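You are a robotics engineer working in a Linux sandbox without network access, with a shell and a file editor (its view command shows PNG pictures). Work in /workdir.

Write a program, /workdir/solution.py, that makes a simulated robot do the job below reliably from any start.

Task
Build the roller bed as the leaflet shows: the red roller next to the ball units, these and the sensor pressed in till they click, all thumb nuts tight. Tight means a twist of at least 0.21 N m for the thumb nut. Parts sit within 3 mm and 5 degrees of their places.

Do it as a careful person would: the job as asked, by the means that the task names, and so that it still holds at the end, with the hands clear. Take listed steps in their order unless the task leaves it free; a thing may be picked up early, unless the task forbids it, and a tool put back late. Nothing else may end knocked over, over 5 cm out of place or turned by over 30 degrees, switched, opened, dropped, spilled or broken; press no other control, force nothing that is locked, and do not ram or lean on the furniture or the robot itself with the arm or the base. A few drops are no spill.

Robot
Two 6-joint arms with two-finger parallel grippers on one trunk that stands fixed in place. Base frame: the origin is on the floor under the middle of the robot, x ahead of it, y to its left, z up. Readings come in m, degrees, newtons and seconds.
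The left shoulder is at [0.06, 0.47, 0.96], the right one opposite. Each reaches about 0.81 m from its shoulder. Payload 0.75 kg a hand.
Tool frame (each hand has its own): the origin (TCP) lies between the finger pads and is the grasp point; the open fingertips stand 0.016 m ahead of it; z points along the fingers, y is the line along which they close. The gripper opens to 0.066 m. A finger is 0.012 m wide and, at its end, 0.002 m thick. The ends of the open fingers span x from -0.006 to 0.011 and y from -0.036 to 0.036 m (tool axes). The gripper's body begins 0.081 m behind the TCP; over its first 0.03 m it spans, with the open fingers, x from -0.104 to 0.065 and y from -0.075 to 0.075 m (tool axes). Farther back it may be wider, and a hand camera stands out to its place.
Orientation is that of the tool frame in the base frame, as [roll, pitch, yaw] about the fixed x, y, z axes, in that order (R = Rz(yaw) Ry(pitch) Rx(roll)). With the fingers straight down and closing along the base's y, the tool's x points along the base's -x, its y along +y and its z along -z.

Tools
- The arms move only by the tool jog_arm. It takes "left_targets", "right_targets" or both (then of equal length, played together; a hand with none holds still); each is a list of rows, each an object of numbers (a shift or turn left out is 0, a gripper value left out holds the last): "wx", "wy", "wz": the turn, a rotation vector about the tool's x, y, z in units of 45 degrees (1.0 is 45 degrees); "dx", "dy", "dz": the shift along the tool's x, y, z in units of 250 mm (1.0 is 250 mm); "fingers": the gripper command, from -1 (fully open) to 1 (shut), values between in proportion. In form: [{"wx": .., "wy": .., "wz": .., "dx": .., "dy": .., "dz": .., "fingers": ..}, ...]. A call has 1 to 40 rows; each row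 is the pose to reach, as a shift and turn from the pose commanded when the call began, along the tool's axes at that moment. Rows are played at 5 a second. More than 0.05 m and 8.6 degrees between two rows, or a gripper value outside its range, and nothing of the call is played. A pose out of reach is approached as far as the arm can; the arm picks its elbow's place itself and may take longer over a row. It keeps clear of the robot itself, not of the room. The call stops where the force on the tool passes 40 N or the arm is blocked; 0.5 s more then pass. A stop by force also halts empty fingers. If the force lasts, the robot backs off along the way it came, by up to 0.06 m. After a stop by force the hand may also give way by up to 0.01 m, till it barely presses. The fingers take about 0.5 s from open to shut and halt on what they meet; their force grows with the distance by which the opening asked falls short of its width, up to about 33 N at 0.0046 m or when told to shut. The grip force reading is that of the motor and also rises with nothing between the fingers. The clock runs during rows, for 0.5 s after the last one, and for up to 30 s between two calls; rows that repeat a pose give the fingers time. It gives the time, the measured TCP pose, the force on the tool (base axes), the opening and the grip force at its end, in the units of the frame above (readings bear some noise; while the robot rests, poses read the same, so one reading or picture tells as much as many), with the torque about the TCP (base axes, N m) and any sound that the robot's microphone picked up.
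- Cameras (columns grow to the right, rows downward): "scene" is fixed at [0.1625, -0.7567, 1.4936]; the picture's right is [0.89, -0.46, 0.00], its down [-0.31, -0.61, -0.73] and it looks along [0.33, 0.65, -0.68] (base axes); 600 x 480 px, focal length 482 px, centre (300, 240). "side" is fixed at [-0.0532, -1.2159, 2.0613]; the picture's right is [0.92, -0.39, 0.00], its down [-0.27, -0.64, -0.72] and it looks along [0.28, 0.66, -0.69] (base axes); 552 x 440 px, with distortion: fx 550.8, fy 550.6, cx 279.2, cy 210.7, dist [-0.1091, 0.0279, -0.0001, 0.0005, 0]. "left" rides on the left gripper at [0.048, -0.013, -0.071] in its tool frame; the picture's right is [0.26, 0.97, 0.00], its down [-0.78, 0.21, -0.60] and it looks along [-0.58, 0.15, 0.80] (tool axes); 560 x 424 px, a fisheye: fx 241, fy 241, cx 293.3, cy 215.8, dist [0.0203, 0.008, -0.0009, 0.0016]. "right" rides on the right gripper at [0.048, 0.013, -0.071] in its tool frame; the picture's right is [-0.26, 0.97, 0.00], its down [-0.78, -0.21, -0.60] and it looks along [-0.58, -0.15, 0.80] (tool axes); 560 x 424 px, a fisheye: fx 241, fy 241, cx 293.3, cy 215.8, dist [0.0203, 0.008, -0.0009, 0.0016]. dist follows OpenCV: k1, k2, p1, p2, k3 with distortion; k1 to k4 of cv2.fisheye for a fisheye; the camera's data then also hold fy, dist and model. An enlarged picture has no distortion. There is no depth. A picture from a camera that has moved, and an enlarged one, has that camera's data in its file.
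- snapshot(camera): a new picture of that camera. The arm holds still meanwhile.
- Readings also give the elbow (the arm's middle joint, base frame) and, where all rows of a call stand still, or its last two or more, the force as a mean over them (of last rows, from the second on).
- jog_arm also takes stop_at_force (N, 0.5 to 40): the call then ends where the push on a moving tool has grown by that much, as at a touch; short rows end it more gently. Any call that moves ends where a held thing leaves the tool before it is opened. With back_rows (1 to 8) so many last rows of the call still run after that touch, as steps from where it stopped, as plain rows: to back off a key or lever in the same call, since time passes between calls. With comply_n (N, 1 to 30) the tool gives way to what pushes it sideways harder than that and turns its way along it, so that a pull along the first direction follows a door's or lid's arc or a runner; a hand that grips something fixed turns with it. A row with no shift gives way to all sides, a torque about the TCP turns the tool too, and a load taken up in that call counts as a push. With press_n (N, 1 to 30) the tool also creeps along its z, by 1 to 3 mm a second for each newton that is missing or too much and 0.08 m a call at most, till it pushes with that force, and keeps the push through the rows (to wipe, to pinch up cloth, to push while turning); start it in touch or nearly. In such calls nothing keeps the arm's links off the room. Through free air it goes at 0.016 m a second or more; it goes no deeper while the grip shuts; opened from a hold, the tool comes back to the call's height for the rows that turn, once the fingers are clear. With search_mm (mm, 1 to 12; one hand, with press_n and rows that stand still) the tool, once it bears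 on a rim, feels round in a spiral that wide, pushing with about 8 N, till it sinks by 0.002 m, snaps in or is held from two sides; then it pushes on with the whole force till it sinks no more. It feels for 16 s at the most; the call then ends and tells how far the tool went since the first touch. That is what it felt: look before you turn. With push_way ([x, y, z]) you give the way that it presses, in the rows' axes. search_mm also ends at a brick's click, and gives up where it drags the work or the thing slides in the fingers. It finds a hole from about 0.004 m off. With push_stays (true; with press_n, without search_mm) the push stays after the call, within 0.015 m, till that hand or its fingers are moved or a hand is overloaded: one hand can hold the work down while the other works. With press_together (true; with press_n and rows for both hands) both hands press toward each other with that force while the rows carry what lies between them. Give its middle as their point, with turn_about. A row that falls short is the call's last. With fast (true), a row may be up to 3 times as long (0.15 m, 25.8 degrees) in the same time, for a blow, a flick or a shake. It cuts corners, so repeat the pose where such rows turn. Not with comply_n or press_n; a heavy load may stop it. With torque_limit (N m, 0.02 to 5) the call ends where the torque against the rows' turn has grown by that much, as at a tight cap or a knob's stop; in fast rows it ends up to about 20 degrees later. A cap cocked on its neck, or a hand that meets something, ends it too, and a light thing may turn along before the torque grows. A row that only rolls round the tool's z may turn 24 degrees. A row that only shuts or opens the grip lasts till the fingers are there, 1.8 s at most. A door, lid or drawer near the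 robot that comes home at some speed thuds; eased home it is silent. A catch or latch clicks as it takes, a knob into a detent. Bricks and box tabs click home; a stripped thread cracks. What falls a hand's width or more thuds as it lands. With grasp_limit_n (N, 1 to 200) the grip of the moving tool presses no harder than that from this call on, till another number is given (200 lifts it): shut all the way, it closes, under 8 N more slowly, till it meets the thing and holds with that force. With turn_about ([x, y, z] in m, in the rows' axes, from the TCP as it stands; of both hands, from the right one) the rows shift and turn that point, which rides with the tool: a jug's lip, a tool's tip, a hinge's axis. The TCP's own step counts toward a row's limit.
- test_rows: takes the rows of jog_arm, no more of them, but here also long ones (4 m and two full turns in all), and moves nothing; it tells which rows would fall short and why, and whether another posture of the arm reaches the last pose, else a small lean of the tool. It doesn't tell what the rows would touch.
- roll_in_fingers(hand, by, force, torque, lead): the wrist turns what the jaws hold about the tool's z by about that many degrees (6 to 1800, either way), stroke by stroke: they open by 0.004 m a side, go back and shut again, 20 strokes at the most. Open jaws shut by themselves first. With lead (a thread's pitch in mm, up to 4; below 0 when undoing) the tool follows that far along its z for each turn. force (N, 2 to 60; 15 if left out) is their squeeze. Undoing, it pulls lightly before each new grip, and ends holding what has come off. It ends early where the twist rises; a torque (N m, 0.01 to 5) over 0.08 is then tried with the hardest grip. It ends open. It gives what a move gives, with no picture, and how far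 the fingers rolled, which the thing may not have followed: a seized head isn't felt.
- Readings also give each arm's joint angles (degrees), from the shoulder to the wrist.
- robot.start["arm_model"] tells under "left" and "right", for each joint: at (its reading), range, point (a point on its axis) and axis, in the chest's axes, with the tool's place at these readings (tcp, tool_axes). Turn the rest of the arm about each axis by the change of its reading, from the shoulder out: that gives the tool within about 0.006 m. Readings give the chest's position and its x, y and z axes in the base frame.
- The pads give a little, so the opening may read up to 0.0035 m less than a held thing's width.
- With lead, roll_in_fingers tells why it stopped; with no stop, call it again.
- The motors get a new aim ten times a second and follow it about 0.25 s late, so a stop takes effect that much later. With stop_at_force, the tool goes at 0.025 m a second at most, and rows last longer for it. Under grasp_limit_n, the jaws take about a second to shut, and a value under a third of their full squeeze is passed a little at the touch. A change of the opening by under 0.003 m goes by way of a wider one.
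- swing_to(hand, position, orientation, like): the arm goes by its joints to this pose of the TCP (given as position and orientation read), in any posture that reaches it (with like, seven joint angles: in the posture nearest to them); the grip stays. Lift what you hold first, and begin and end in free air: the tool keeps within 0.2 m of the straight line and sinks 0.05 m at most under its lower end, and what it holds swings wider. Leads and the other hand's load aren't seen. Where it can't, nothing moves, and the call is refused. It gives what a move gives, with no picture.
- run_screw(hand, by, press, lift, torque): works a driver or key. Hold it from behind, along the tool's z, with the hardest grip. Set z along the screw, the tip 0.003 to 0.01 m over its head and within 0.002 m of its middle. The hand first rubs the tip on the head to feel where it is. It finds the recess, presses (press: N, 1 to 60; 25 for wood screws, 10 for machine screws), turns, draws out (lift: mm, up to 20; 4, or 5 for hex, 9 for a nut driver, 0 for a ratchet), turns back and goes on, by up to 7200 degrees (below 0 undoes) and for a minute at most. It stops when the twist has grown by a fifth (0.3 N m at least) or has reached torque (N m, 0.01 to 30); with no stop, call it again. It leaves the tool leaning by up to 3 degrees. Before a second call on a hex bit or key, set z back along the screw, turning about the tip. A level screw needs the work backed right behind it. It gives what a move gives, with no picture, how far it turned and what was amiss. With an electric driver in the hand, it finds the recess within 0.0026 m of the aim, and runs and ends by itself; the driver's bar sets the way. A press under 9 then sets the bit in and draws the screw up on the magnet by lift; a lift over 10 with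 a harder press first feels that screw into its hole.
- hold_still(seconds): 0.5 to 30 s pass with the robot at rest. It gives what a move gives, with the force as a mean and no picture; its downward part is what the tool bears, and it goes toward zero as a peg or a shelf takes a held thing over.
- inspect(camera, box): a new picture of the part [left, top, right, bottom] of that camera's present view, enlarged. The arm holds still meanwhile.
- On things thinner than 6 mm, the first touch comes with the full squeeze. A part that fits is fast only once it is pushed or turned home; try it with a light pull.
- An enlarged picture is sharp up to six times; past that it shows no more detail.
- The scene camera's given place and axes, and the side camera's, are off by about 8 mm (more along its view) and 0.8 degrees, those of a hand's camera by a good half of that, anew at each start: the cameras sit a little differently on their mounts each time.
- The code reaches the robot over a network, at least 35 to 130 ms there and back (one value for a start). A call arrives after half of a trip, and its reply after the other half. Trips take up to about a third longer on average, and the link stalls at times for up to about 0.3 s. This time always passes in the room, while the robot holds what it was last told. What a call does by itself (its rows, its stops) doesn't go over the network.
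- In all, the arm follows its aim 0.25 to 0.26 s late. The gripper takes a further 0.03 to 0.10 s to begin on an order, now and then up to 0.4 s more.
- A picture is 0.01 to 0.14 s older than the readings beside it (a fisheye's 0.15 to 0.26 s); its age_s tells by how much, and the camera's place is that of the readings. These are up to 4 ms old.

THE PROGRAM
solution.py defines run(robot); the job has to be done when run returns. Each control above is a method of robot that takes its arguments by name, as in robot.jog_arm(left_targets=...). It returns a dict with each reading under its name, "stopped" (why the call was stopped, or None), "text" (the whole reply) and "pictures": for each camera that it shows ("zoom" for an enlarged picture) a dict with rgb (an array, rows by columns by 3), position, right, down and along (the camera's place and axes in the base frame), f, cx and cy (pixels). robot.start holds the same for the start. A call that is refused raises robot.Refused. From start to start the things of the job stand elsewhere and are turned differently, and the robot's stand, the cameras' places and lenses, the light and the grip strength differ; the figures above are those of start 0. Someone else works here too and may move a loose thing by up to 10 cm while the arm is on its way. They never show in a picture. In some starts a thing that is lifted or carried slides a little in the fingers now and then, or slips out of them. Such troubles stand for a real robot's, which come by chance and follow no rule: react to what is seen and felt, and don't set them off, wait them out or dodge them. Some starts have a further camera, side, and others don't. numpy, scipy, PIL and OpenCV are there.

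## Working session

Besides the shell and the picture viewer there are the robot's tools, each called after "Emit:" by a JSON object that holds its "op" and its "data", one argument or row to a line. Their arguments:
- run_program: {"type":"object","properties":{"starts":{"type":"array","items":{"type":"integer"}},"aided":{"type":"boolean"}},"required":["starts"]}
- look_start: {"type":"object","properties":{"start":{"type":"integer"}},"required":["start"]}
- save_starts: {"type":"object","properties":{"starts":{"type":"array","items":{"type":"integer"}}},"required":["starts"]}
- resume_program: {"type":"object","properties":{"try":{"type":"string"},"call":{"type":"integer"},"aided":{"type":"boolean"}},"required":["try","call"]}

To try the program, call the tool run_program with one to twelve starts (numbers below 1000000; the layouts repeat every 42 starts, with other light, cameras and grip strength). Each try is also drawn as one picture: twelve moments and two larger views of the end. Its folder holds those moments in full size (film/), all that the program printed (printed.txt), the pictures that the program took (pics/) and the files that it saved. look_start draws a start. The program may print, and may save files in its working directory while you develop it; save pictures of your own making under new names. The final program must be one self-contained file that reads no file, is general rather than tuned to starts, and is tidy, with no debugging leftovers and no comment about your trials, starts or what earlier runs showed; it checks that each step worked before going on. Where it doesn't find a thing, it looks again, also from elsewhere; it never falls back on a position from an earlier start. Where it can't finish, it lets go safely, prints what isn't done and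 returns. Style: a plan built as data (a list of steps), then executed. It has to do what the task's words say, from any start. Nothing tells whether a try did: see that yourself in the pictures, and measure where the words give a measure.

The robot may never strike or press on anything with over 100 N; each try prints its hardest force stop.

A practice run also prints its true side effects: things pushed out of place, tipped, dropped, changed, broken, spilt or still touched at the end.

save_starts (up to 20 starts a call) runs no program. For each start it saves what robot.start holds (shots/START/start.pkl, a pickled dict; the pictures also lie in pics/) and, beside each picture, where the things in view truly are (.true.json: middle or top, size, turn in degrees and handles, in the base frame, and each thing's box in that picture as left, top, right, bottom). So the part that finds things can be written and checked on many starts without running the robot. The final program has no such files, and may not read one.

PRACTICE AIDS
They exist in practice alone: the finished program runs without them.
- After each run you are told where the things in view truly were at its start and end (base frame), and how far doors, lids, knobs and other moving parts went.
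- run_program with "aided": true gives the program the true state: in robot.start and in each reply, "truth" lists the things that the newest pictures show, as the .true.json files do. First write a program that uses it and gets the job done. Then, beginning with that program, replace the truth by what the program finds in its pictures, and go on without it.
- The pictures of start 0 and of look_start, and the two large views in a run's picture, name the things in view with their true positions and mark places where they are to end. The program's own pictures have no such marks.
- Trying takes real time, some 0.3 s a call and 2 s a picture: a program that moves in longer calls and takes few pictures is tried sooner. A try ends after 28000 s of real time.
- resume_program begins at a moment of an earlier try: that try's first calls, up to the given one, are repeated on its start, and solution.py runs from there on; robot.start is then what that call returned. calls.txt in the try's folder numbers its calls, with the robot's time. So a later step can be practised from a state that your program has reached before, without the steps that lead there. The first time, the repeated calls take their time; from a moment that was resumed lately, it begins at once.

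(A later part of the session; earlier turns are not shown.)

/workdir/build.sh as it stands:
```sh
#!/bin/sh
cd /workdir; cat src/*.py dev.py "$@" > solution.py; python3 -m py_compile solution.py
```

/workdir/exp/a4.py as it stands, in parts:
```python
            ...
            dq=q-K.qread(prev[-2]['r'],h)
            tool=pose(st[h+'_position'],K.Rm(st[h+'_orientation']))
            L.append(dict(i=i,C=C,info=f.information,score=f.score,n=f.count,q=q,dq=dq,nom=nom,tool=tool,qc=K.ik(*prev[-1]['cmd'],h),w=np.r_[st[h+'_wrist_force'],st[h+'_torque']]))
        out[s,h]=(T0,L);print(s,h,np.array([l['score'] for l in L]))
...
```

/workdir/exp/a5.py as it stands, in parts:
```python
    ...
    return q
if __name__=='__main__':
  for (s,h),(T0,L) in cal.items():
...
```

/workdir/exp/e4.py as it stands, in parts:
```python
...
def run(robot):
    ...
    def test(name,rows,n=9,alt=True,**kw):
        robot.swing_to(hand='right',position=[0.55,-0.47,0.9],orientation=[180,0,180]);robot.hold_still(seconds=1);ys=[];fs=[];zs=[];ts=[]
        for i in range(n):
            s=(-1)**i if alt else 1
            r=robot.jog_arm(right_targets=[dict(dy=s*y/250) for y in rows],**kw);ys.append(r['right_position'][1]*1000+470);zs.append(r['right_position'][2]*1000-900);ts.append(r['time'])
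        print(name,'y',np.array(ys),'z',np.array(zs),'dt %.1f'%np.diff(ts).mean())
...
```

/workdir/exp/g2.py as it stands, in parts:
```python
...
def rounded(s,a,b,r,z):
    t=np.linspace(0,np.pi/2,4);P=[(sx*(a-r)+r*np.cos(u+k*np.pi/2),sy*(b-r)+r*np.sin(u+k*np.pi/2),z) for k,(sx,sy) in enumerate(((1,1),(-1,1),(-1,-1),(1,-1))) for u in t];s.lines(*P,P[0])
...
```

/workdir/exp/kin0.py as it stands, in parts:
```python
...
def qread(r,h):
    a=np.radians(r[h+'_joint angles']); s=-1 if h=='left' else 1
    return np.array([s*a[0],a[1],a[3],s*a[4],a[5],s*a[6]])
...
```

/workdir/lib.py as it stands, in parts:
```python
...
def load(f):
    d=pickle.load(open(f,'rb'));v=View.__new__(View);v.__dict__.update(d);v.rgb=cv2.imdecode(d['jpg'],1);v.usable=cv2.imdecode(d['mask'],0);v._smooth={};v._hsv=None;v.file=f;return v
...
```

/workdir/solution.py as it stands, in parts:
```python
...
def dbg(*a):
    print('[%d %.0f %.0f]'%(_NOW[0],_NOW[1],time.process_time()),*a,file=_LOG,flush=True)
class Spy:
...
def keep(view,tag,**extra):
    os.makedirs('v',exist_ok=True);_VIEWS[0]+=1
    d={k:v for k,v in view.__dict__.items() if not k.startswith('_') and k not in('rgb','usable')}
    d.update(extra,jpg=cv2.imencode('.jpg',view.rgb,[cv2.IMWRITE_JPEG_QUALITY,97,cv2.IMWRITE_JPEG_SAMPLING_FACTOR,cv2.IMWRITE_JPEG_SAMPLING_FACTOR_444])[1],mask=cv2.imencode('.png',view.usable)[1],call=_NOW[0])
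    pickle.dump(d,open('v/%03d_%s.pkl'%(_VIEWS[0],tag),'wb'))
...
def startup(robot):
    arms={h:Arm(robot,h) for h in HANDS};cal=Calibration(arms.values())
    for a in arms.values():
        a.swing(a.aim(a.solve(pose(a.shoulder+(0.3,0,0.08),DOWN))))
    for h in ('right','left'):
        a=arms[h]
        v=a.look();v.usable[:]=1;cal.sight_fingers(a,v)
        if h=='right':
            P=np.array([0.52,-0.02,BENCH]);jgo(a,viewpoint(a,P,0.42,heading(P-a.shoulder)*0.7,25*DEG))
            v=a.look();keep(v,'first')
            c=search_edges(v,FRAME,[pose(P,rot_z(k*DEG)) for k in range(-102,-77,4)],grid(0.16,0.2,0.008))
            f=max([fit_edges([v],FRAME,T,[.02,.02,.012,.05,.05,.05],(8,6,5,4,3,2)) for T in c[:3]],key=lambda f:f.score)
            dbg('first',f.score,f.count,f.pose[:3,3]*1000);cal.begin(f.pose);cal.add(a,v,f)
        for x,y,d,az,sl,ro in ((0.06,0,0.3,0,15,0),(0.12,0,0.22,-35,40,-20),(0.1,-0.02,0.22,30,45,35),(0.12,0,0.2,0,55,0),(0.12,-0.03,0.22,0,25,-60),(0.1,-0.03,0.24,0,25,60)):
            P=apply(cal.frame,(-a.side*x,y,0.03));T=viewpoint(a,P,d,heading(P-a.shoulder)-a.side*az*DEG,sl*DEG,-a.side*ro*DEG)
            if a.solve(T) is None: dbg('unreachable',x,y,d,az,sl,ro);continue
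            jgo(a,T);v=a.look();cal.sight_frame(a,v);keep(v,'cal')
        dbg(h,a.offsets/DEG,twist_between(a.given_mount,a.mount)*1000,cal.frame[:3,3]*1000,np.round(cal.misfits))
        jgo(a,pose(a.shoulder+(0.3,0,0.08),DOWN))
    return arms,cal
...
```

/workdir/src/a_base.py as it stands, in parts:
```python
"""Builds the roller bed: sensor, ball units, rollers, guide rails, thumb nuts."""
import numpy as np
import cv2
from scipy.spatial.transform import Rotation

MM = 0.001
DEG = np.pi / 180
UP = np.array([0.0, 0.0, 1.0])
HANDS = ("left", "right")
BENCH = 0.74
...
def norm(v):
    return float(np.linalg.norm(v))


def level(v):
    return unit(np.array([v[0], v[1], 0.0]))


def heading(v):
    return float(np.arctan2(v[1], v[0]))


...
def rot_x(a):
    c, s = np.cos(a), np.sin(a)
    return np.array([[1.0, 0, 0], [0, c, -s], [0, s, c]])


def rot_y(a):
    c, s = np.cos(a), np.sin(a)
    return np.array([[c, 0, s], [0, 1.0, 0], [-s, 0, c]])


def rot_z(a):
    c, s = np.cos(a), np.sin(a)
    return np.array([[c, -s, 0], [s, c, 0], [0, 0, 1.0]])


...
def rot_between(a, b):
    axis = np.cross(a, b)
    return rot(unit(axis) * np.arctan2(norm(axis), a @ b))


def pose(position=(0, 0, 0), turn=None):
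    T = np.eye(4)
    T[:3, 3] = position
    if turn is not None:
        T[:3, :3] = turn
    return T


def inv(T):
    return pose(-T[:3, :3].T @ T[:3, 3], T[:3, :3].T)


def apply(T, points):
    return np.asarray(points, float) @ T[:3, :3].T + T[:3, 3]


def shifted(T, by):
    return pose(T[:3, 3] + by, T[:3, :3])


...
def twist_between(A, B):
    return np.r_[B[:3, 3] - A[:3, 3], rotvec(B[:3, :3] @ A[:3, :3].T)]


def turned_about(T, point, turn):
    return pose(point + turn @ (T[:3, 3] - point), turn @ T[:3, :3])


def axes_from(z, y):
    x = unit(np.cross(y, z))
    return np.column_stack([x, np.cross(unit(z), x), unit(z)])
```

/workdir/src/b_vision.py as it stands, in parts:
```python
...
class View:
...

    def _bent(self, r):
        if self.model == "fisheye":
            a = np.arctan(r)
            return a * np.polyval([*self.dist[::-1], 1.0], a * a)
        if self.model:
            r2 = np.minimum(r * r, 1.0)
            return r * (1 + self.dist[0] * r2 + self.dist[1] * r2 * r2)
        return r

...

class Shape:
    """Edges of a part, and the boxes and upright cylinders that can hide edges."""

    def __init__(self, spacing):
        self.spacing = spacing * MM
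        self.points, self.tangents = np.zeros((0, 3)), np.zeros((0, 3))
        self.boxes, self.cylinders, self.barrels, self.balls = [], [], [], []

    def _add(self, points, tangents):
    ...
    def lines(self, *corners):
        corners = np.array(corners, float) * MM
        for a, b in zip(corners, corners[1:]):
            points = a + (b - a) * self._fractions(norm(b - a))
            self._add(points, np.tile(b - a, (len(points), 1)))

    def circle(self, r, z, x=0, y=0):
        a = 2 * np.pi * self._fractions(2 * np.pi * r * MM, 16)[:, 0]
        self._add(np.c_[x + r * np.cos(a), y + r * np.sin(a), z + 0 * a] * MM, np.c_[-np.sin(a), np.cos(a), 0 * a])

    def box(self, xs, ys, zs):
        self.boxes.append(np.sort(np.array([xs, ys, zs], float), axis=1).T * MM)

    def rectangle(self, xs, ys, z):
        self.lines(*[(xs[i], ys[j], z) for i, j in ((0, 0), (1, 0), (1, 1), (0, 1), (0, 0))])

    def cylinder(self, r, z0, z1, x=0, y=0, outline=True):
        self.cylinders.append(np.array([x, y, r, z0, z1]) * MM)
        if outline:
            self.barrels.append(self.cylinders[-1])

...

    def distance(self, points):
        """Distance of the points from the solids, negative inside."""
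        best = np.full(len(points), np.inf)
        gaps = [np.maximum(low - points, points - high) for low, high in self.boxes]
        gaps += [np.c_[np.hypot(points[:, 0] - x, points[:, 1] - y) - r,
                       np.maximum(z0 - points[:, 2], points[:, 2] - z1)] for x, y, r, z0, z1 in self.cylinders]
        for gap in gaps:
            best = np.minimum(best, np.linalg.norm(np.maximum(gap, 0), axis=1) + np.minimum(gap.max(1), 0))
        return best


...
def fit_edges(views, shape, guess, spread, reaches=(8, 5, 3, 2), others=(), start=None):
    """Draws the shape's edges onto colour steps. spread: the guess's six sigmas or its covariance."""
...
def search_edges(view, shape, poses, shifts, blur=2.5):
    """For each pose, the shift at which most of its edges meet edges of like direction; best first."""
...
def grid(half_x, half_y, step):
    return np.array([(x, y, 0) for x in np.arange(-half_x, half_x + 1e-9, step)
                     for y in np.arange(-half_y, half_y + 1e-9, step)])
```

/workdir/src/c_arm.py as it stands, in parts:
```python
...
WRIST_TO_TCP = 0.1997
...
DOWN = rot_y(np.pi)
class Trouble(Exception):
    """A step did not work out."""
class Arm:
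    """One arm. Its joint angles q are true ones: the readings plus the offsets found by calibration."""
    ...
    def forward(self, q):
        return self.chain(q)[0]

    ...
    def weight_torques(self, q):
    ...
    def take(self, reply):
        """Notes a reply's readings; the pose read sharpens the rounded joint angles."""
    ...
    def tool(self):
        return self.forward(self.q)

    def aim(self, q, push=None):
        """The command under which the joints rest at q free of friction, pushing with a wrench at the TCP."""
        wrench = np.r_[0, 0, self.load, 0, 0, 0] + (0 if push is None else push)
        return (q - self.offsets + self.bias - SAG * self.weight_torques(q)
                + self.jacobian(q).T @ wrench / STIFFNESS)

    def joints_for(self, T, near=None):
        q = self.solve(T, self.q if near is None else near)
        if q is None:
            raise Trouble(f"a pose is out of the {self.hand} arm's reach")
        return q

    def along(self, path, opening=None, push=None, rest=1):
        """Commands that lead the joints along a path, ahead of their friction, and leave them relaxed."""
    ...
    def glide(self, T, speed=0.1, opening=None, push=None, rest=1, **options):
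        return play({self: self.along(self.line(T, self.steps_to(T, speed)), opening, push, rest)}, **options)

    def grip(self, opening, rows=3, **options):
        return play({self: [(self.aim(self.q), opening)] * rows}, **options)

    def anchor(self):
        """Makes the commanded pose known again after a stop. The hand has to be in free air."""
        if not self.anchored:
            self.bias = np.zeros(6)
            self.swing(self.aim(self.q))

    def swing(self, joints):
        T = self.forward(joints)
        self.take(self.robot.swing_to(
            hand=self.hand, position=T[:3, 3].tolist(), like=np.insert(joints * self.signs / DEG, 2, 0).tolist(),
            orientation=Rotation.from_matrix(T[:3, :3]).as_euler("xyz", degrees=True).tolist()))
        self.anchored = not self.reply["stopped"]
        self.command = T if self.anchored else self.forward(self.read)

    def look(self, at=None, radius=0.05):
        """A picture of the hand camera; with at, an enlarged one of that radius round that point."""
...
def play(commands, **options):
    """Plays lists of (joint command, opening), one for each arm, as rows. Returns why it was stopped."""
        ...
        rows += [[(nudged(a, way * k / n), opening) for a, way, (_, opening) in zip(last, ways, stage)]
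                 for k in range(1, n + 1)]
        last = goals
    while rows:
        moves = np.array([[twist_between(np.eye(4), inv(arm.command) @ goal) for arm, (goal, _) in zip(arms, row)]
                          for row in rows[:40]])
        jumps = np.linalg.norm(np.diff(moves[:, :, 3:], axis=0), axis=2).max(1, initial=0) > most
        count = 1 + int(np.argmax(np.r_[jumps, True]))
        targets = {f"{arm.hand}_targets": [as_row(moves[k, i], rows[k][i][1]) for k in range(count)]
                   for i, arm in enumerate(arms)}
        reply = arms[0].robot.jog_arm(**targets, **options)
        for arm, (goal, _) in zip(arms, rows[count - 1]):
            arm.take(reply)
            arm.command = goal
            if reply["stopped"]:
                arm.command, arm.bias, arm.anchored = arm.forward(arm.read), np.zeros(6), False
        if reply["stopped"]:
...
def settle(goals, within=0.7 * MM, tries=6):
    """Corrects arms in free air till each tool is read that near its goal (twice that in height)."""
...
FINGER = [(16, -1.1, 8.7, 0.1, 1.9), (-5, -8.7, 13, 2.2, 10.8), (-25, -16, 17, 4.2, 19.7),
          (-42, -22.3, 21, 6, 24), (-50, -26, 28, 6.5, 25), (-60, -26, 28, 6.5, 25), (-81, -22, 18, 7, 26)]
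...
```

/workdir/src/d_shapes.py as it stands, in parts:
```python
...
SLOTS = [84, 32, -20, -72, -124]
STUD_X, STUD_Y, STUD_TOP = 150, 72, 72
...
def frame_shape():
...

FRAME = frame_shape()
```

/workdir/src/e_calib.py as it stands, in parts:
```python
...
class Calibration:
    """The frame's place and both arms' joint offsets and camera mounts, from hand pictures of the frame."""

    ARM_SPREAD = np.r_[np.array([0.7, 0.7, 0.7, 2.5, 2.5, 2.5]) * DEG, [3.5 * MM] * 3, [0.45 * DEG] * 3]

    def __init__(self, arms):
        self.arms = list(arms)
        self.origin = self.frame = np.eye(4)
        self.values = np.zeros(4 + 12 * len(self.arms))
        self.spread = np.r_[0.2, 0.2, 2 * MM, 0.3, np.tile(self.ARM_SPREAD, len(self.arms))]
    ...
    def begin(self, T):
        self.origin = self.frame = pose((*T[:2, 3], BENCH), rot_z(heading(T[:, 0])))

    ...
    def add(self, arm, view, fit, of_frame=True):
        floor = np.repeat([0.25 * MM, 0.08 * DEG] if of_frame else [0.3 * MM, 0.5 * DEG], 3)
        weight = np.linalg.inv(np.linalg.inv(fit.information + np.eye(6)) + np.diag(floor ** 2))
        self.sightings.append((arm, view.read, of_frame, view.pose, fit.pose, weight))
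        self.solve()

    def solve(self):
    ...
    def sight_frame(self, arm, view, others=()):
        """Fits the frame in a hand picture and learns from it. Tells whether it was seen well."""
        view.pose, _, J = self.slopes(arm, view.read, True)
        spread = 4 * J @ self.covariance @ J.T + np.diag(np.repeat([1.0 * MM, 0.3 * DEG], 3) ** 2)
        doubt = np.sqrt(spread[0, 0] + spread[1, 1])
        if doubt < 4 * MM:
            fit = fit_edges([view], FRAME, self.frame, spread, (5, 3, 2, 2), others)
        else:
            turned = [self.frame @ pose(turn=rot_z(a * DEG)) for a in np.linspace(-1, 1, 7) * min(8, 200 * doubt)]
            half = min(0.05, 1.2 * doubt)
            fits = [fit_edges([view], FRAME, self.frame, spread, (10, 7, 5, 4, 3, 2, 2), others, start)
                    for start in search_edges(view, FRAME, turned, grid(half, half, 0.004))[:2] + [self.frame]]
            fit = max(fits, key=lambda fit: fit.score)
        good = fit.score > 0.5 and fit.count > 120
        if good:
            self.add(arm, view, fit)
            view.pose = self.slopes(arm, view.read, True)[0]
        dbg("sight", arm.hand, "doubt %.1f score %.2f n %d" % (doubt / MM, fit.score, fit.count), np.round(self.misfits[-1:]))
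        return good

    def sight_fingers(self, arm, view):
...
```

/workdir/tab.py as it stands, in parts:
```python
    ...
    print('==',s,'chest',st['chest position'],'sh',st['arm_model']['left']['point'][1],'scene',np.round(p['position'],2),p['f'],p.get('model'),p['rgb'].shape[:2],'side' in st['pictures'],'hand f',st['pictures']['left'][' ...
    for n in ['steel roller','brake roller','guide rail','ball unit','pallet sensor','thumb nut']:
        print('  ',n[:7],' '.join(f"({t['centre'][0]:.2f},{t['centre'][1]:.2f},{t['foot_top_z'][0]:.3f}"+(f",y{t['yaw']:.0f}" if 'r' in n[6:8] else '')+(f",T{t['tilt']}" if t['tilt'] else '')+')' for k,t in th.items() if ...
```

View /workdir/tmp/a.png

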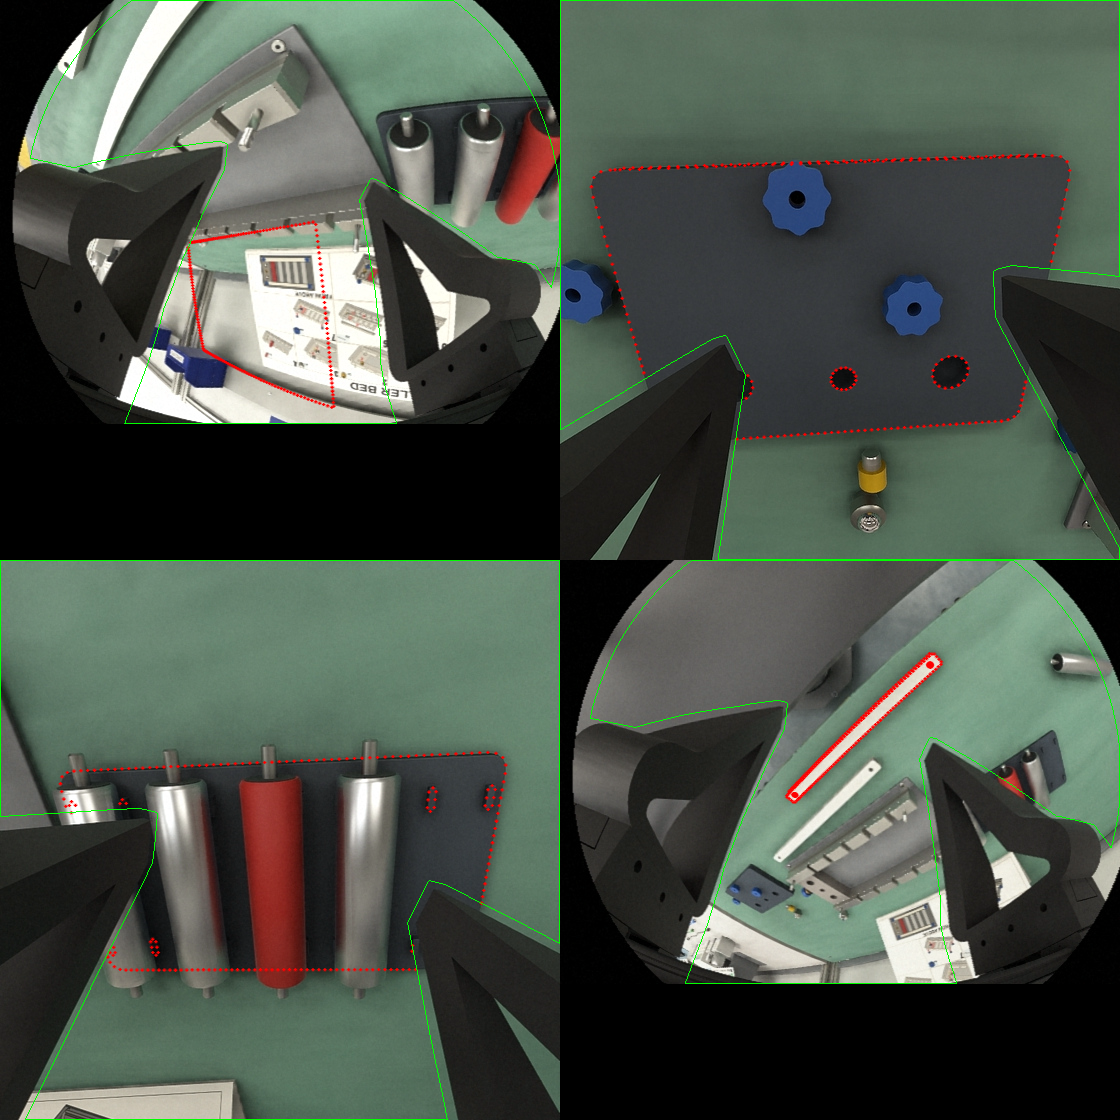

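```bash
cd /workdir && python3 - <<'EOF'
import re
s=open('src/b_vision.py').read()
s=s.replace('''    def _bent(self, r):''','''    def reduced(self, times):
        """The same view with fewer, quieter pixels."""
        small = copy.copy(self)
        size = tuple(n // times for n in self.usable.shape[::-1])
        small.rgb = cv2.resize(self.rgb, size, interpolation=cv2.INTER_AREA)
        small.usable = cv2.resize(self.usable, size, interpolation=cv2.INTER_NEAREST)
        scale = np.divide(size, self.usable.shape[::-1])
        small.focal, small.centre = self.focal * scale, (self.centre + 0.5) * scale - 0.5
        small._smooth, small._hsv = {}, None
        return small

    def _bent(self, r):''')
s=s.replace('''    def cylinder(self, r, z0''','''    def rounded(self, half_x, half_y, r, z):
        corners = [(np.sign(np.cos(middle)) * (half_x - r) + r * np.cos(a),
                    np.sign(np.sin(middle)) * (half_y - r) + r * np.sin(a), z)
                   for middle in np.arange(45, 360, 90) * DEG for a in middle + np.linspace(-45, 45, 4) * DEG]
        self.lines(*corners, corners[0])

    def cylinder(self, r, z0''')
s=s.replace('''    def distance(self, points):''','''    def skin(self):
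        """Points spread over the solids' surfaces."""
        points = [box_points(*(np.transpose(box) / MM)) for box in self.boxes]
        for x, y, r, z0, z1 in self.cylinders:
            points.append([(x + r * np.cos(a), y + r * np.sin(a), z) for a in np.arange(12) * 30 * DEG
                           for z in np.linspace(z0, z1, 2 + int((z1 - z0) / 0.015))])
        return np.vstack(points)

    def distance(self, points):''')
s=s.replace('''class Shape:''','''def box_points(xs, ys, zs, spacing=14):
    """Points on the faces of a box given in mm."""
    axes = [np.linspace(a, b, 2 + int(abs(b - a) / spacing)) for a, b in (xs, ys, zs)]
    points = np.stack(np.meshgrid(*axes), -1).reshape(-1, 3)
    return points[((points == points.min(0)) | (points == points.max(0))).any(1)] * MM


class Shape:''')
open('src/b_vision.py','w').write(s)
s=open('src/a_base.py').read()
s=s.replace('import numpy as np\nimport cv2\n','import copy\nimport functools\n\nimport cv2\nimport numpy as np\n')
open('src/a_base.py','w').write(s)
s=open('src/d_shapes.py').read()
s=s.replace('FRAME = frame_shape()\n','''def nut_shape():
    shape = Shape(1.2)
    a = np.linspace(0, 2 * np.pi, 65)
    r = 13.12 + 0.88 * np.cos(8 * a)
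    for z in (4.2, 17):
        shape.lines(*np.c_[r * np.cos(a), r * np.sin(a), z + 0 * a])
    shape.cylinder(13.1, 4.2, 17, outline=False)
    shape.cylinder(8.7, 0, 4.2)
    for r, z in ((3.33, 17), (3.3, 0.1), (8.7, 0.2)):
        shape.circle(r, z)
    return shape


def sensor_shape():
    shape = Shape(1.2)
    shape.cylinder(6, 0.8, 10)
    shape.cylinder(9, 10, 25.2)
    for r, z in ((5, 0), (9, 10), (9, 25.2), (8.2, 26)):
        shape.circle(r, z)
    return shape


def ball_unit_shape():
    shape = Shape(1.2)
    shape.cylinder(9, 0.8, 10)
    shape.cylinder(12, 10, 22)
    shape.cylinder(7, 22, 25.5, outline=False)
    shape.cylinder(4, 25.5, 28.5, outline=False)
    for r, z in ((9, 1), (12, 10), (12, 22), (7.9, 25)):
        shape.circle(r, z)
    shape.balls.append((22.3 * MM, 7 * MM))
    return shape


def roller_shape():
    shape = Shape(2.5)
    shape.cylinder(15.6, -59, 59)
    for side in (-1, 1):
        shape.cylinder(3.9, *sorted((side * 59, side * 76)))
        shape.circle(15.2, side * 59.2)
        shape.circle(3.4, side * 76)
    return shape


def rail_shape():
    shape = Shape(4)
    shape.box((-165, 165), (-10, 10), (0, 14))
    shape.rectangle((-165, 165), (-10, 10), 0)
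    shape.rectangle((-165, 165), (-10, 10), 14)
    for x in (-STUD_X, STUD_X):
        shape.circle(3.5, 14, x)
    return shape


def board_shape():
    shape = Shape(5)
    shape.box((-101, 101), (-70, 70), (0, 16))
    shape.box((-105, 105), (-66, 66), (0, 16))
    for z in (0, 16):
        shape.rounded(105, 70, 8, z)
    for x, r in ((-60, 10), (0, 7), (60, 10)):
        shape.circle(r, 16, x, 35)
    return shape


def rest_shape():
    shape = Shape(5)
    shape.box((-122.5, 122.5), (-65, 65), (0, 5))
    shape.rounded(122.5, 65, 8, 5)
    for side in (-1, 1):
        for x in np.arange(-125, 126, 50):
            shape.box(np.clip((x - 12, x + 12), -117, 117), (side * 38, side * 50), (5, 11))
    return shape


def leaflet_shape():
    """The origin is the middle of its front foot; x points to its back."""
    shape = Shape(8)
    shape.lines((0, -210, 1), (0, 210, 1), (125, 210, 265), (125, -210, 265), (0, -210, 1))
    for k in range(12):
        shape.box((125 * k / 12, 193), (-210, 210), (265 * k / 12, 265 * (k + 1) / 12))
    return shape


class Kind:
    """A sort of thing: its shape, its width where it is gripped, how high up that is, and its weight."""

    def __init__(self, name, shape, width=0.0, hold=0.0, weight=0.0):
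        self.name, self.shape, self.width, self.hold, self.weight = name, shape, width * MM, hold * MM, weight
        self.skin = shape.skin()
        self.low, self.high = self.skin.min(0), self.skin.max(0)
        self.middle = (self.low + self.high) / 2
        self.radius = float(np.linalg.norm(self.skin - self.middle, axis=1).max())


FRAME = Kind("frame", frame_shape())
BOARD = Kind("board", board_shape())
REST = Kind("roller rest", rest_shape())
LEAFLET = Kind("leaflet", leaflet_shape())
SENSOR = Kind("sensor", sensor_shape(), 18, 18, 0.2)
BALL_UNIT = Kind("ball unit", ball_unit_shape(), 24, 17, 0.5)
NUT = Kind("thumb nut", nut_shape(), 27, 10.5, 0.2)
RED_ROLLER = Kind("red roller", roller_shape(), 31, 0, 1.5)
STEEL_ROLLER = Kind("steel roller", RED_ROLLER.shape, 31, 0, 1.5)
RAIL = Kind("guide rail", rail_shape(), 20, 7, 1.0)


class Thing:
    def __init__(self, kind, T):
        self.kind, self.pose, self.built_in = kind, T, False

    @property
    def middle(self):
        return apply(self.pose, self.kind.middle)

    def distance(self, points, within=0.03):
        """The points' distances from the thing, as far as they are under the given one."""
        own, distances = apply(inv(self.pose), points), np.full(len(points), within)
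        near = np.all((own > self.kind.low - within) & (own < self.kind.high + within), axis=1)
        if near.any():
            distances[near] = np.minimum(self.kind.shape.distance(own[near]), within)
        return distances
''')
open('src/d_shapes.py','w').write(s)
s=open('src/e_calib.py').read()
s=s.replace('FRAME, ','FRAME.shape, ')
open('src/e_calib.py','w').write(s)
s=open('src/c_arm.py').read()
s=s.rstrip()+'''


@functools.lru_cache(maxsize=None)
def hand_points(opening_mm):
    """Points on the hand in the tool frame, and the berth that each is given."""
    table = np.array(FINGER[::-1])
    fingers = []
    for z in np.r_[16:-14:-3, -14:-82:-8]:
        x0, x1, y0, y1 = (np.interp(z, table[:, 0], table[:, k]) for k in range(1, 5))
        fingers += [(x, side * (opening_mm / 2 + y), z) for x in np.linspace(x0, x1, 3 if z > 5 else 5)
                    for y in (y0, y1) for side in (-1, 1)]
    body = np.vstack([box_points((-30, 25), (-75, 75), (-110, -81), 20), box_points((40, 65), (-27, 27), (-92, -66)),
                      box_points((-115, 20), (-22, 22), (-150, -100), 25),
                      box_points((-35, 35), (-35, 35), (-235, -150), 40)])
    fingers = np.array(fingers) * MM
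    return np.vstack([fingers, body]), np.r_[0.03 * (0.016 - fingers[:, 2]), np.full(len(body), 3 * MM)]


'''
open('src/c_arm.py','w').write(s)
EOF
cat > src/f_cell.py <<'EOF'
# ---------------------------------------------------------------- the work cell: what is where, and moving about in it

PAD = np.array([3.8, 0.0, 12.5]) * MM      # where the fingertips pinch, in the tool frame
WRIST_REACH = 0.594


def leaning(azimuth, lean):
    """Fingers down, then leant so that they point along the azimuth; the jaws stay level."""
    return rot_z(azimuth) @ rot_y(-lean) @ DOWN


def pinch(point, turn):
    return pose(point - turn @ PAD, turn)


def within_reach(arm, T):
    """T, drawn toward the shoulder as far as the arm's length demands."""
    wrist = T[:3, 3] - T[:3, 2] * WRIST_TO_TCP - arm.shoulder
    return shifted(T, level(wrist) * min(0.0, np.sqrt(max(WRIST_REACH ** 2 - wrist[2] ** 2, 0)) - norm(wrist[:2])))


def viewpoint(arm, point, distance, azimuth, slant, roll=0.0):
    """The tool pose that shows a point just beyond the fingertips, seen at a slant from the vertical."""
    sight = rot_z(azimuth) @ rot_y(-slant) @ -UP
    own = arm.mount[:3, :3] @ rot_x(12 * DEG) @ UP
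    turn = axes_from(sight, rot_z(azimuth)[:, 1]) @ rot_z(roll) @ axes_from(own, (0, 1.0, 0)).T
    return pose(point - sight * distance - turn @ arm.mount[:3, 3], turn)


class Cell:
    def __init__(self, robot):
        self.robot = robot
        self.left, self.right = self.arms = [Arm(robot, hand) for hand in HANDS]
        self.calibration = Calibration(self.arms)
        self.things = []
        self.held = {}

    @property
    def frame(self):
        return self.calibration.frame

    def on_frame(self, x, y, z):
        return apply(self.frame, np.array([x, y, z]) * MM)

    def other(self, arm):
        return self.right if arm is self.left else self.left

    def standing(self, but=()):
        """Everything that is not in a hand."""
        carried = [thing for thing, _ in self.held.values()]
        return [Thing(FRAME, self.frame)] + [t for t in self.things if t not in carried and t not in but]

    def screens(self, thing=None):
        """What may hide a thing, or the frame, in a picture."""
        for arm, (carried, in_hand) in self.held.items():
            carried.pose = arm.tool @ in_hand
        if thing is None:
            return [(t.kind.shape, t.pose) for t in self.things if norm(t.middle - self.frame[:3, 3]) < 0.25]
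        return [(t.kind.shape, t.pose) for t in self.things + [Thing(FRAME, self.frame)] if t is not thing
                and t.kind is not LEAFLET and norm(t.middle - thing.middle) < t.kind.radius + thing.kind.radius + 0.04]

    def room(self, points, berth=0.0, but=()):
        """The least distance of points from the bench and what stands on it; 2.5 cm counts as plenty."""
        distances = np.minimum(points[:, 2] - BENCH, 0.03)
        low, high = points.min(0), points.max(0)
        for thing in self.standing(but):
            middle = thing.middle
            if norm(middle - np.clip(middle, low, high)) < thing.kind.radius + 0.03:
                distances = np.minimum(distances, thing.distance(points))
        return min(float((distances - berth).min()), 0.025)

    def hand_room(self, T, opening, but=()):
        points, berth = hand_points(round(opening / MM))
        return self.room(apply(T, points), berth, but)

    def travel_room(self, arm, q, opening):
        T = arm.forward(q)
        room = self.hand_room(T, opening)
        if arm in self.held:
            thing, in_hand = self.held[arm]
            room = min(room, self.room(apply(T @ in_hand, thing.kind.skin)))
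        return room

    def way_to(self, arm, T, opening):
        """Joint angles along a way to a pose that keeps off everything, by way of higher and nearer places."""
        ends = [arm.tool, T]
        q_ends = [arm.q, arm.joints_for(T)]
        least = [self.travel_room(arm, q, opening) for q in q_ends]
        for rise, back in ((0, 0), (0.04, 0), (0.09, 0), (0.06, 0.08), (0.16, 0.04), (0.12, 0.16), (0.25, 0.2)):
            vias = [arm.solve(within_reach(arm, shifted(E, (-back * (E[0, 3] > 0.4), 0, rise * (E[2, 3] < 1.0)))))
                    for E in ends if rise]
            corners = [q_ends[0]] + [q for q in vias if q is not None] + [q_ends[1]]
            path = []
            for a, b in zip(corners, corners[1:]):
                way = twist_between(arm.forward(a), arm.forward(b))
                n = 1 + int(max(norm(way[:3]) / 0.03, np.abs(b - a).max() / (7 * DEG)))
                path += [a + (b - a) * k / n for k in range(1, n + 1)]

            def clear(q):
                place = arm.forward(q)[:3, 3]
                wanted = min(0.02, *(room - 2 * MM + 0.2 * norm(place - E[:3, 3]) for room, E in zip(least, ends)))
                return self.travel_room(arm, q, opening) >= wanted
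            if all(clear(q) for q in path):
                return path
        raise Trouble(f"the {arm.hand} hand finds no free way")

    def travel(self, arm, T, opening=None):
        arm.anchor()
        path = self.way_to(arm, T, max(arm.opening, opening or 0))
        path.insert(-1, path[-1] + 0.3 * ((path[-2] if len(path) > 1 else arm.q) - path[-1]))
        arm.bias = np.zeros(6)
        stopped = play({arm: arm.along(path, opening, rest=2)})
        if stopped:
            raise Trouble(f"the {arm.hand} arm was stopped on its way: {stopped}")

    def park(self, arm):
        home = pose(arm.shoulder + (0.26, 0, 0.06), DOWN)
        if norm(arm.tool[:3, 3] - home[:3, 3]) > 0.03:
            self.travel(arm, home)

    def sight_frame(self, arm, at=None, radius=0.05):
        view = arm.look(at, radius)
        self.calibration.sight_frame(arm, view, self.screens())
        keep(view, "frame", items=[("FRAME", self.frame)])
        return view


EOF
cat > exp/x0.py <<'EOF'
KINDS={'steel roller':STEEL_ROLLER,'brake roller':RED_ROLLER,'guide rail':RAIL,'ball unit':BALL_UNIT,'pallet sensor':SENSOR,'thumb nut':NUT,'roller rest':REST,'nut board':BOARD}
NAMES={id(globals()[k]):k for k in 'FRAME BOARD REST LEAFLET SENSOR BALL_UNIT NUT RED_ROLLER STEEL_ROLLER RAIL'.split()}
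def from_truth(ts):
    out=[]
    for t in ts:
        k=KINDS.get(t['name'])
        if k is None: continue
        R=rot_z(t['yaw']*DEG)
        if 'roller' in t['name'] and k is not REST: R=R@rot_x(np.pi/2)
        out.append(Thing(k,pose(np.array(t['centre'])-R@k.middle,R)))
    return out
def startup(robot):
    c=Cell(robot);cal=c.calibration;things=from_truth(robot.truth)
    for a in c.arms: a.swing(a.aim(a.solve(pose(a.shoulder+(0.26,0,0.06),DOWN))))
    for a in (c.right,c.left):
        v=a.look();v.usable[:]=1;cal.sight_fingers(a,v)
        if a is c.right:
            P=np.array([0.52,-0.02,BENCH]);c.travel(a,viewpoint(a,P,0.42,heading(P-a.shoulder)*0.7,25*DEG))
            v=a.look()
            cs=search_edges(v,FRAME.shape,[pose(P,rot_z(k*DEG)) for k in range(-102,-77,4)],grid(0.16,0.2,0.008))
            f=max([fit_edges([v],FRAME.shape,T,[.02,.02,.012,.05,.05,.05],(8,6,5,4,3,2)) for T in cs[:3]],key=lambda f:f.score)
            dbg('first',f.score,f.count,f.pose[:3,3]*1000);cal.begin(f.pose);cal.add(a,v,f)
            c.things=things+[Thing(LEAFLET,pose(c.frame[:3,3]+(0.115,0,0)))]
        for x,y,d,az,sl,ro in ((0.06,0,0.3,0,25,0),(0.12,0,0.22,-35,40,-20),(0.1,-0.02,0.22,30,45,35),(0.12,0,0.22,0,55,0),(0.12,-0.03,0.22,0,25,-60),(0.1,-0.03,0.24,0,25,60)):
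            P=apply(cal.frame,(-a.side*x,y,0.03));T=within_reach(a,viewpoint(a,P,d,heading(P-a.shoulder)-a.side*az*DEG,sl*DEG,-a.side*ro*DEG))
            if a.solve(T) is None or c.hand_room(T,0.066)<0.015: dbg('unreachable',x,y,d,az,sl,ro);continue
            c.travel(a,T);c.sight_frame(a)
        dbg(a.hand,a.offsets/DEG,twist_between(a.given_mount,a.mount)*1000,cal.frame[:3,3]*1000,np.round(cal.misfits))
        c.park(a)
    return c
def tw(A,B): return twist_between(A,B)*np.repeat([1000,1/DEG],3)
def refit(c,a,thing,spread=(.003,)*3+(.1,)*3,at=None,radius=None,tag='refit'):
    others=c.screens(thing)
    v=a.look(thing.middle if at is None else at,radius or thing.kind.radius+0.012);k=thing.kind
    spins=[thing.pose@pose(turn=rot_z(s*DEG)) for s in ((0,15,30) if k is NUT and a not in c.held else (0,))]
    v4,v2=v.reduced(4),v.reduced(2)
    fs=[fit_edges([v2],k.shape,T,spread,(4,3,2),others,fit_edges([v4],k.shape,T,spread,(8,6,4,3),others).pose) for T in spins]
    f=max(fs,key=lambda f:f.score);dbg(tag,k.name,'score %.2f'%f.score,f.count,tw(thing.pose,f.pose))
    keep(v,tag,items=[(NAMES[id(k)],f.pose)]);thing.pose=f.pose
    if a in c.held: c.held[a]=(thing,inv(a.tool)@f.pose)
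    return f
def strain(a,T):
    q=a.solve(T)
    if q is None: return np.inf
    return (max(0,45*DEG-q[2])/(10*DEG))**2*0.3+abs(q[3])*0.3+abs(q[5])*0.15+(max(0,30*DEG-q[4])/(10*DEG))**2
def best_spin(c,a,P,h,th,opening,but,spins=range(0,360,15),up=0.03):
    out=[]
    for s in spins:
        T=P@pinch(h*UP,leaning(s*DEG,th));k=strain(a,T)
        if T[2,2]>-0.55 or k>99 or a.solve(shifted(T,up*UP)) is None: continue
        r=c.hand_room(T,opening,but)
        if r>0.3*MM: out.append((k+abs(T[2,1])*2+0.002/(r+0.001),T,r))
    return min(out,key=lambda o:o[0]) if out else (np.inf,None,0)
def plan(c,a,thing,goal,thetas,th0=0):
    k=thing.kind;out=[]
    for th in thetas:
        p=best_spin(c,a,thing.pose,k.hold,th*DEG,k.width+0.01,[thing],np.arange(22.5,360,45) if k is NUT else range(0,360,15));g=best_spin(c,a,goal,k.hold,th*DEG,k.width+0.006,[thing])
        out.append((p[0]+g[0]+abs(abs(th)-th0)/40,th,p,g))
    o=min(out,key=lambda o:o[0]);dbg('plan',k.name,'cost %.2f theta %d rooms %.1f %.1f'%(o[0],o[1],o[2][2]/MM,o[3][2]/MM))
    if o[0]>99: raise Trouble('no plan')
    return o[2][1],o[3][1]
def state(a,tag,ref=None): dbg(tag,'' if ref is None else tw(ref,a.tool),'F',a.force,'M',a.torque,'open %.1f'%(a.opening/MM),a.reply.get(a.hand+'_grasp_force'))
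def pick(c,a,thing,T):
    G=inv(thing.pose)@T;old=thing.pose
    c.travel(a,within_reach(a,shifted(T,0.045*UP)),0.066);refit(c,a,thing)
    if thing.kind is NUT: T=min((thing.pose@pose(turn=rot_z(s*DEG))@G for s in range(0,360,45)),key=lambda X:norm(twist_between(X,T)[3:]))
    else: T=pose(thing.pose[:3,3],rot_between(old[:3,2],thing.pose[:3,2])@old[:3,:3])@G
    a.glide(shifted(T,0.02*UP),0.05,thing.kind.width+0.01,rest=0);a.glide(T,0.03);settle({a:T});state(a,'at grasp',T)
    a.grip(0.0,4);state(a,'shut',T);c.held[a]=(thing,inv(a.tool)@thing.pose);a.load=thing.kind.weight
    a.glide(shifted(T,0.015*UP),0.03,rest=0);a.glide(within_reach(a,shifted(T,0.05*UP)),0.08,rest=2);state(a,'lifted');refit(c,a,thing,(.002,)*3+(.1,)*3,tag='inhand')
def tool_for(c,a,goal,near):
    """tool pose that puts the held thing's axis on goal's, spun to be nearest to near"""
    H=c.held[a][1];P=near@H
    return pose(goal[:3,3],rot_between(P[:3,2],goal[:3,2])@P[:3,:3])@inv(H)
def release(c,a,extra=0.007):
    thing,H=c.held.pop(a);thing.pose=a.tool@H;a.load=0
    a.grip(thing.kind.width+extra,3);state(a,'released');a.glide(within_reach(a,shifted(a.tool,0.04*UP)),0.05,rest=2)
def tr(robot,name): dbg('TRUTH',[(t['centre'],t['yaw'],t['tilt']) for t in robot.truth if name in t['name']])
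START=int(os.getcwd().split('start')[-1]) if 'start' in os.getcwd() else -1
EOF
cat > exp/x1.py <<'EOF'
def pegs(c,robot):
    a=c.right
    todo=[t for t in c.things if t.kind is SENSOR]+[t for t in c.things if t.kind is BALL_UNIT]
    for thing,y in zip(todo,(0,36,-36)):
        goal=lambda: pose(c.on_frame(140,y,24))
        P,G=plan(c,a,thing,goal(),range(-30,50,5));pick(c,a,thing,P)
        c.travel(a,shifted(tool_for(c,a,goal(),G),0.03*UP));c.sight_frame(a);refit(c,a,thing,(.002,)*3+(.1,)*3,tag='inhand')
        T=tool_for(c,a,goal(),G);H=shifted(T,0.0125*UP);a.glide(H,0.03);ok=settle({a:H},0.5*MM);state(a,'hover %s'%ok,T)
        keep(a.look(goal()[:3,3]+0.012*UP,0.025),'hover',items=[('FRAME',c.frame),(NAMES[id(thing.kind)],a.tool@c.held[a][1])])
        for z in (9,7,5,3,1):
            a.glide(shifted(T,z*MM*UP),0.01);state(a,'down %d'%z,T)
        for f in (5,10,15,20,25,30):
            a.heard='';q=a.joints_for(shifted(T,(a.tool[2,3]-T[2,3])*UP))
            play({a:a.along([q]*3,push=np.r_[0,0,-f,0,0,0])});state(a,'push %d'%f,T)
            if 'click' in a.heard: break
        refit(c,a,thing,(.002,)*3+(.1,)*3,tag='pushed');dbg('rel goal',tw(goal(),thing.pose))
        a.grip(None);release(c,a);a.grip(0.066);refit(c,a,thing,tag='after');dbg('rel goal',tw(goal(),thing.pose));tr(robot,thing.kind.name)
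def rollers(c,robot):
    a=c.left
    for thing,x in zip([t for t in c.things if t.kind is RED_ROLLER]+[t for t in c.things if t.kind is STEEL_ROLLER],SLOTS[1:]):
        goal=lambda s: c.frame@pose((x*MM,0,0.038),rot_x(s*np.pi/2))
        try:
            s=1 if thing.pose[:3,2]@goal(1)[:3,2]>0 else -1
            P,G=plan(c,a,thing,goal(s),[k*t for t in range(50,131,10) for k in(-1,1)],90)
        except Trouble as e: dbg(e);continue
        pick(c,a,thing,P)
        c.travel(a,within_reach(a,shifted(tool_for(c,a,goal(s),G),0.04*UP)));c.sight_frame(a);refit(c,a,thing,(.002,)*3+(.1,)*3,tag='inhand')
        T=tool_for(c,a,goal(s),G);H=shifted(T,0.026*UP);a.glide(H,0.03);ok=settle({a:H},0.5*MM);state(a,'hover %s'%ok,T)
        for z in (18,12,8,4,0,-2):
            a.glide(shifted(T,z*MM*UP),0.015);state(a,'down %d'%z,T)
        release(c,a);a.grip(0.066);refit(c,a,thing,tag='after');dbg('rel goal',tw(goal(s),thing.pose)[:3]);tr(robot,'roller')
def nuts(c,robot):
    a=c.right
    for thing,(x,y) in zip([t for t in c.things if t.kind is NUT],((150,-72),(150,72))):
        goal=lambda: pose(c.on_frame(x,y,72))
        P,G=plan(c,a,thing,goal(),[0]);P=P@pose((0.0038 if y<0 else 0,0,0));pick(c,a,thing,P)
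        c.travel(a,shifted(tool_for(c,a,goal(),G),0.03*UP));c.sight_frame(a);refit(c,a,thing,(.002,)*3+(.1,)*3,tag='inhand')
        T=tool_for(c,a,goal(),G);H=shifted(T,0.003*UP);a.glide(H,0.03);ok=settle({a:H},0.5*MM);state(a,'hover %s'%ok,T)
        keep(a.look(goal()[:3,3],0.025),'hover',items=[('FRAME',c.frame),(NAMES[id(thing.kind)],a.tool@c.held[a][1])])
        for z in (0,-2,-4,-6,-8):
            a.glide(shifted(T,z*MM*UP),0.01);state(a,'down %d'%z,T)
        refit(c,a,thing,tag='on');dbg('rel goal',tw(goal(),thing.pose))
        if y<0:
            for i in range(4):
                r=robot.roll_in_fingers(hand=a.hand,by=720,force=15,torque=0.3,lead=1.0);a.take(r);dbg(r['text'].split('chest axes')[0][-0:].replace('\n',' | ')[:200],r['text'].split('chest axes')[-1][50:]);state(a,'rolled',T)
                keep(a.look(goal()[:3,3],0.025),'rolled');tr(robot,'thumb')
            c.held.pop(a);a.anchored=False;a.command=a.forward(a.read);thing.pose=goal();a.glide(shifted(a.tool,0.05*UP),0.05)
        else:
            c.held.pop(a);ax=goal()[:3,3];T0=a.tool
            def at(ang,dz): return a.joints_for(shifted(turned_about(T,ax,rot_z(ang*DEG)),dz*UP))
            for i in range(8):
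                dz=a.tool[2,3]-T[2,3] if i==0 else thing.pose[2,3]-ax[2]
                if i:
                    play({a:a.along([at(g,dz) for g in np.linspace(-90,90,24)])});a.grip(0.0)
                play({a:a.along([at(g,dz) for g in np.linspace(90 if i else 0,-90,24)],push=np.r_[0,0,-3,0,0,0])});state(a,'turned',T)
                a.grip(0.036);refit(c,a,thing,tag='turned');dbg('rel goal',tw(goal(),thing.pose));tr(robot,'thumb')
            a.glide(shifted(a.tool,0.05*UP),0.05)
def run(robot):
    robot=Spy(robot);c=startup(robot)
    {16:pegs,0:pegs,58:rollers,100:nuts}[START](c,robot)
EOF
cat > mock.py <<'EOF'
"""kinematic stand-in for the robot, to catch plain coding errors before a real try"""
import pickle,sys,os,numpy as np,json,glob
from scipy.spatial.transform import Rotation
def make(ns,s):
    class R:
        class Refused(Exception): pass
        def __init__(r):
            r.start=pickle.load(open(f'/workdir/shots/{s%42}/start.pkl','rb'));r.t=0;r.n=0;r.pics=0
            th={}
            for f in glob.glob(f'/workdir/shots/{s%42}/pics/*.true.json'):
                for t in json.load(open(f))['things']: th[(t['name'],tuple(t['centre']))]=t
            r.start['truth']=list(th.values());r.a={h:ns['Arm'](r,h) for h in('left','right')}
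        def reply(r):
            d=dict(stopped=None,text='',time=r.t);r.n+=1
            for h,a in r.a.items():
                q=a.solve(a.command,a.read)
                if q is None: print('MOCK: command out of reach',h);q=a.read
                else: q=q+ns['SAG']*a.weight_torques(q)
                a.read=q;T=a.forward(q)
                d.update({h+'_position':T[:3,3].tolist(),h+'_orientation':Rotation.from_matrix(T[:3,:3]).as_euler('xyz',degrees=True).tolist(),h+'_joint angles':np.insert(np.degrees(q)*a.signs,2,0).tolist(),h+'_opening':a.opening,h+'_wrist_force':[0,0,0],h+'_torque':[0,0,0],h+'_grasp_force':0})
            return d
        def jog_arm(r,**k):
            for h,a in r.a.items():
                rows=k.get(h+'_targets')
                if not rows: continue
                M=np.array([[0]*6]+[[w[x] for x in('dx','dy','dz','wx','wy','wz')] for w in rows])*np.repeat([.25,np.pi/4],3);D=np.diff(M,axis=0);f=3 if k.get('fast') else 1
                assert len(rows)<=40 and np.linalg.norm(D[:,:3],axis=1).max()<=.05*f and np.linalg.norm(D[:,3:],axis=1).max()<=np.radians(8.6*f)
                a.command=a.command@ns['nudged'](np.eye(4),M[-1]);n=len(rows)
                for w in rows:
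                    if 'fingers' in w: a.opening=max(0.02,(1-w['fingers'])/2*.066)
            r.t+=.6+.2*n;return r.reply()
        def swing_to(r,hand,position,orientation,like=None):
            r.a[hand].command=ns['pose'](position,Rotation.from_euler('xyz',orientation,degrees=True).as_matrix());r.t+=2;return r.reply()
        def hold_still(r,seconds): r.t+=seconds;return r.reply()
        def roll_in_fingers(r,**k): return r.reply()
        def snapshot(r,camera): r.pics+=1;return dict(stopped=None,text='',pictures={camera:r.start['pictures'][camera]})
        def inspect(r,camera,box): r.pics+=1;return dict(stopped=None,text='',pictures={'zoom':r.start['pictures'][camera]})
    return R()
def space(s,file='/workdir/solution.py'):
    d=f'/workdir/tmp/mock_start{s}';os.makedirs(d,exist_ok=True);os.chdir(d)
    ns={'__name__':'sol'};exec(compile(open(file).read(),file,'exec'),ns)
    F=pickle.load(open('/workdir/exp/frames.pkl','rb'))[s%42];F=ns['pose']((*F[:2,3],.74),ns['rot_z'](ns['heading'](F[:,0])))
    ns['fit_edges']=lambda views,shape,guess,*a,**k: ns['Fit'](F if shape is ns['FRAME'].shape else guess,np.eye(6)*1e6,0.8,500)
    ns['keep']=lambda *a,**k:None;ns['search_edges']=lambda v,sh,poses,*a,**k:list(poses);ns['MOCK_FRAME']=F
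    return ns
if __name__=='__main__':
    for s in map(int,sys.argv[1:]):
        ns=space(s);r=make(ns,s);ns['run'](r);print(s,'ok time %.0f calls %d pics %d'%(r.t,r.n,r.pics))
EOF
./build.sh exp/x0.py exp/x1.py && time ./py mock.py 16 0 58 100; grep -h plan tmp/mock_start*/log.txt
```

```text
MOCK: command out of reach right
16 ok time 171 calls 86 pics 36
[32 59 6] plan sensor cost 0.75 theta 5 rooms 19.1 4.1
[32 59 2] plan sensor cost 0.82 theta 0 rooms 3.5 4.5
[62 96 3] plan ball unit cost 1.00 theta 0 rooms 2.8 3.5
[92 133 5] plan ball unit cost 0.98 theta 0 rooms 2.8 3.5Traceback (most recent call last):
  File "/workdir/mock.py", line 48, in <module>
    ns=space(s);r=make(ns,s);ns['run'](r);print(s,'ok time %.0f calls %d pics %d'%(r.t,r.n,r.pics))
                             ~~~~~~~~~^^^
  File "/workdir/solution.py", line 1229, in run
    {16:pegs,0:pegs,58:rollers,100:nuts}[START](c,robot)
    ~~~~~~~~~~~~~~~~~~~~~~~~~~~~~~~~~~~~~~~~~~~^^^^^^^^^
  File "/workdir/solution.py", line 1182, in pegs
    a.heard='';q=a.joints_for(shifted(T,(a.tool[2,3]-T[2,3])*UP))
                 ~~~~~~~~~~~~^^^^^^^^^^^^^^^^^^^^^^^^^^^^^^^^^^^^
  File "/workdir/solution.py", line 526, in joints_for
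    raise Trouble(f"a pose is out of the {self.hand} arm's reach")
sol.Trouble: a pose is out of the right arm's reach

real	0m6.204s
user	0m6.085s
sys	0m0.096s
```

```bash
cd /workdir && sed -i 's/return (max(0,45\*DEG-q\[2\])\/(10\*DEG))\*\*2\*0.3/return (max(0,50*DEG-q[2])\/(10*DEG))**2*0.4/' exp/x0.py && ./build.sh exp/x0.py exp/x1.py && time ./py mock.py 58 100; grep -h plan tmp/mock_start{58,100}/log.txt
```

```text
[32 59 2] plan red roller cost 1.30 theta -90 rooms 8.1 23.3
[59 94 2] plan steel roller cost 0.81 theta -90 rooms 12.5 12.4
[86 135 3] plan steel roller cost 0.45 theta -90 rooms 13.0 12.4
[112 170 3] plan steel roller cost 2.94 theta -100 rooms 1.1 11.6Traceback (most recent call last):
  File "/workdir/mock.py", line 48, in <module>
    ns=space(s);r=make(ns,s);ns['run'](r);print(s,'ok time %.0f calls %d pics %d'%(r.t,r.n,r.pics))
                             ~~~~~~~~~^^^
  File "/workdir/solution.py", line 1229, in run
    {16:pegs,0:pegs,58:rollers,100:nuts}[START](c,robot)
    ~~~~~~~~~~~~~~~~~~~~~~~~~~~~~~~~~~~~~~~~~~~^^^^^^^^^
  File "/workdir/solution.py", line 1195, in rollers
    pick(c,a,thing,P)
    ~~~~^^^^^^^^^^^^^
  File "/workdir/solution.py", line 1155, in pick
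    c.travel(a,within_reach(a,shifted(T,0.045*UP)),0.066);refit(c,a,thing)
    ~~~~~~~~^^^^^^^^^^^^^^^^^^^^^^^^^^^^^^^^^^^^^^^^^^^^^
  File "/workdir/solution.py", line 1049, in travel
    path = self.way_to(arm, T, max(arm.opening, opening or 0))
  File "/workdir/solution.py", line 1045, in way_to
    raise Trouble(f"the {arm.hand} hand finds no free way")
sol.Trouble: the left hand finds no free way

real	0m3.542s
user	0m3.517s
sys	0m0.070s
grep: tmp/mock_start100/log.txt: No such file or directory
```

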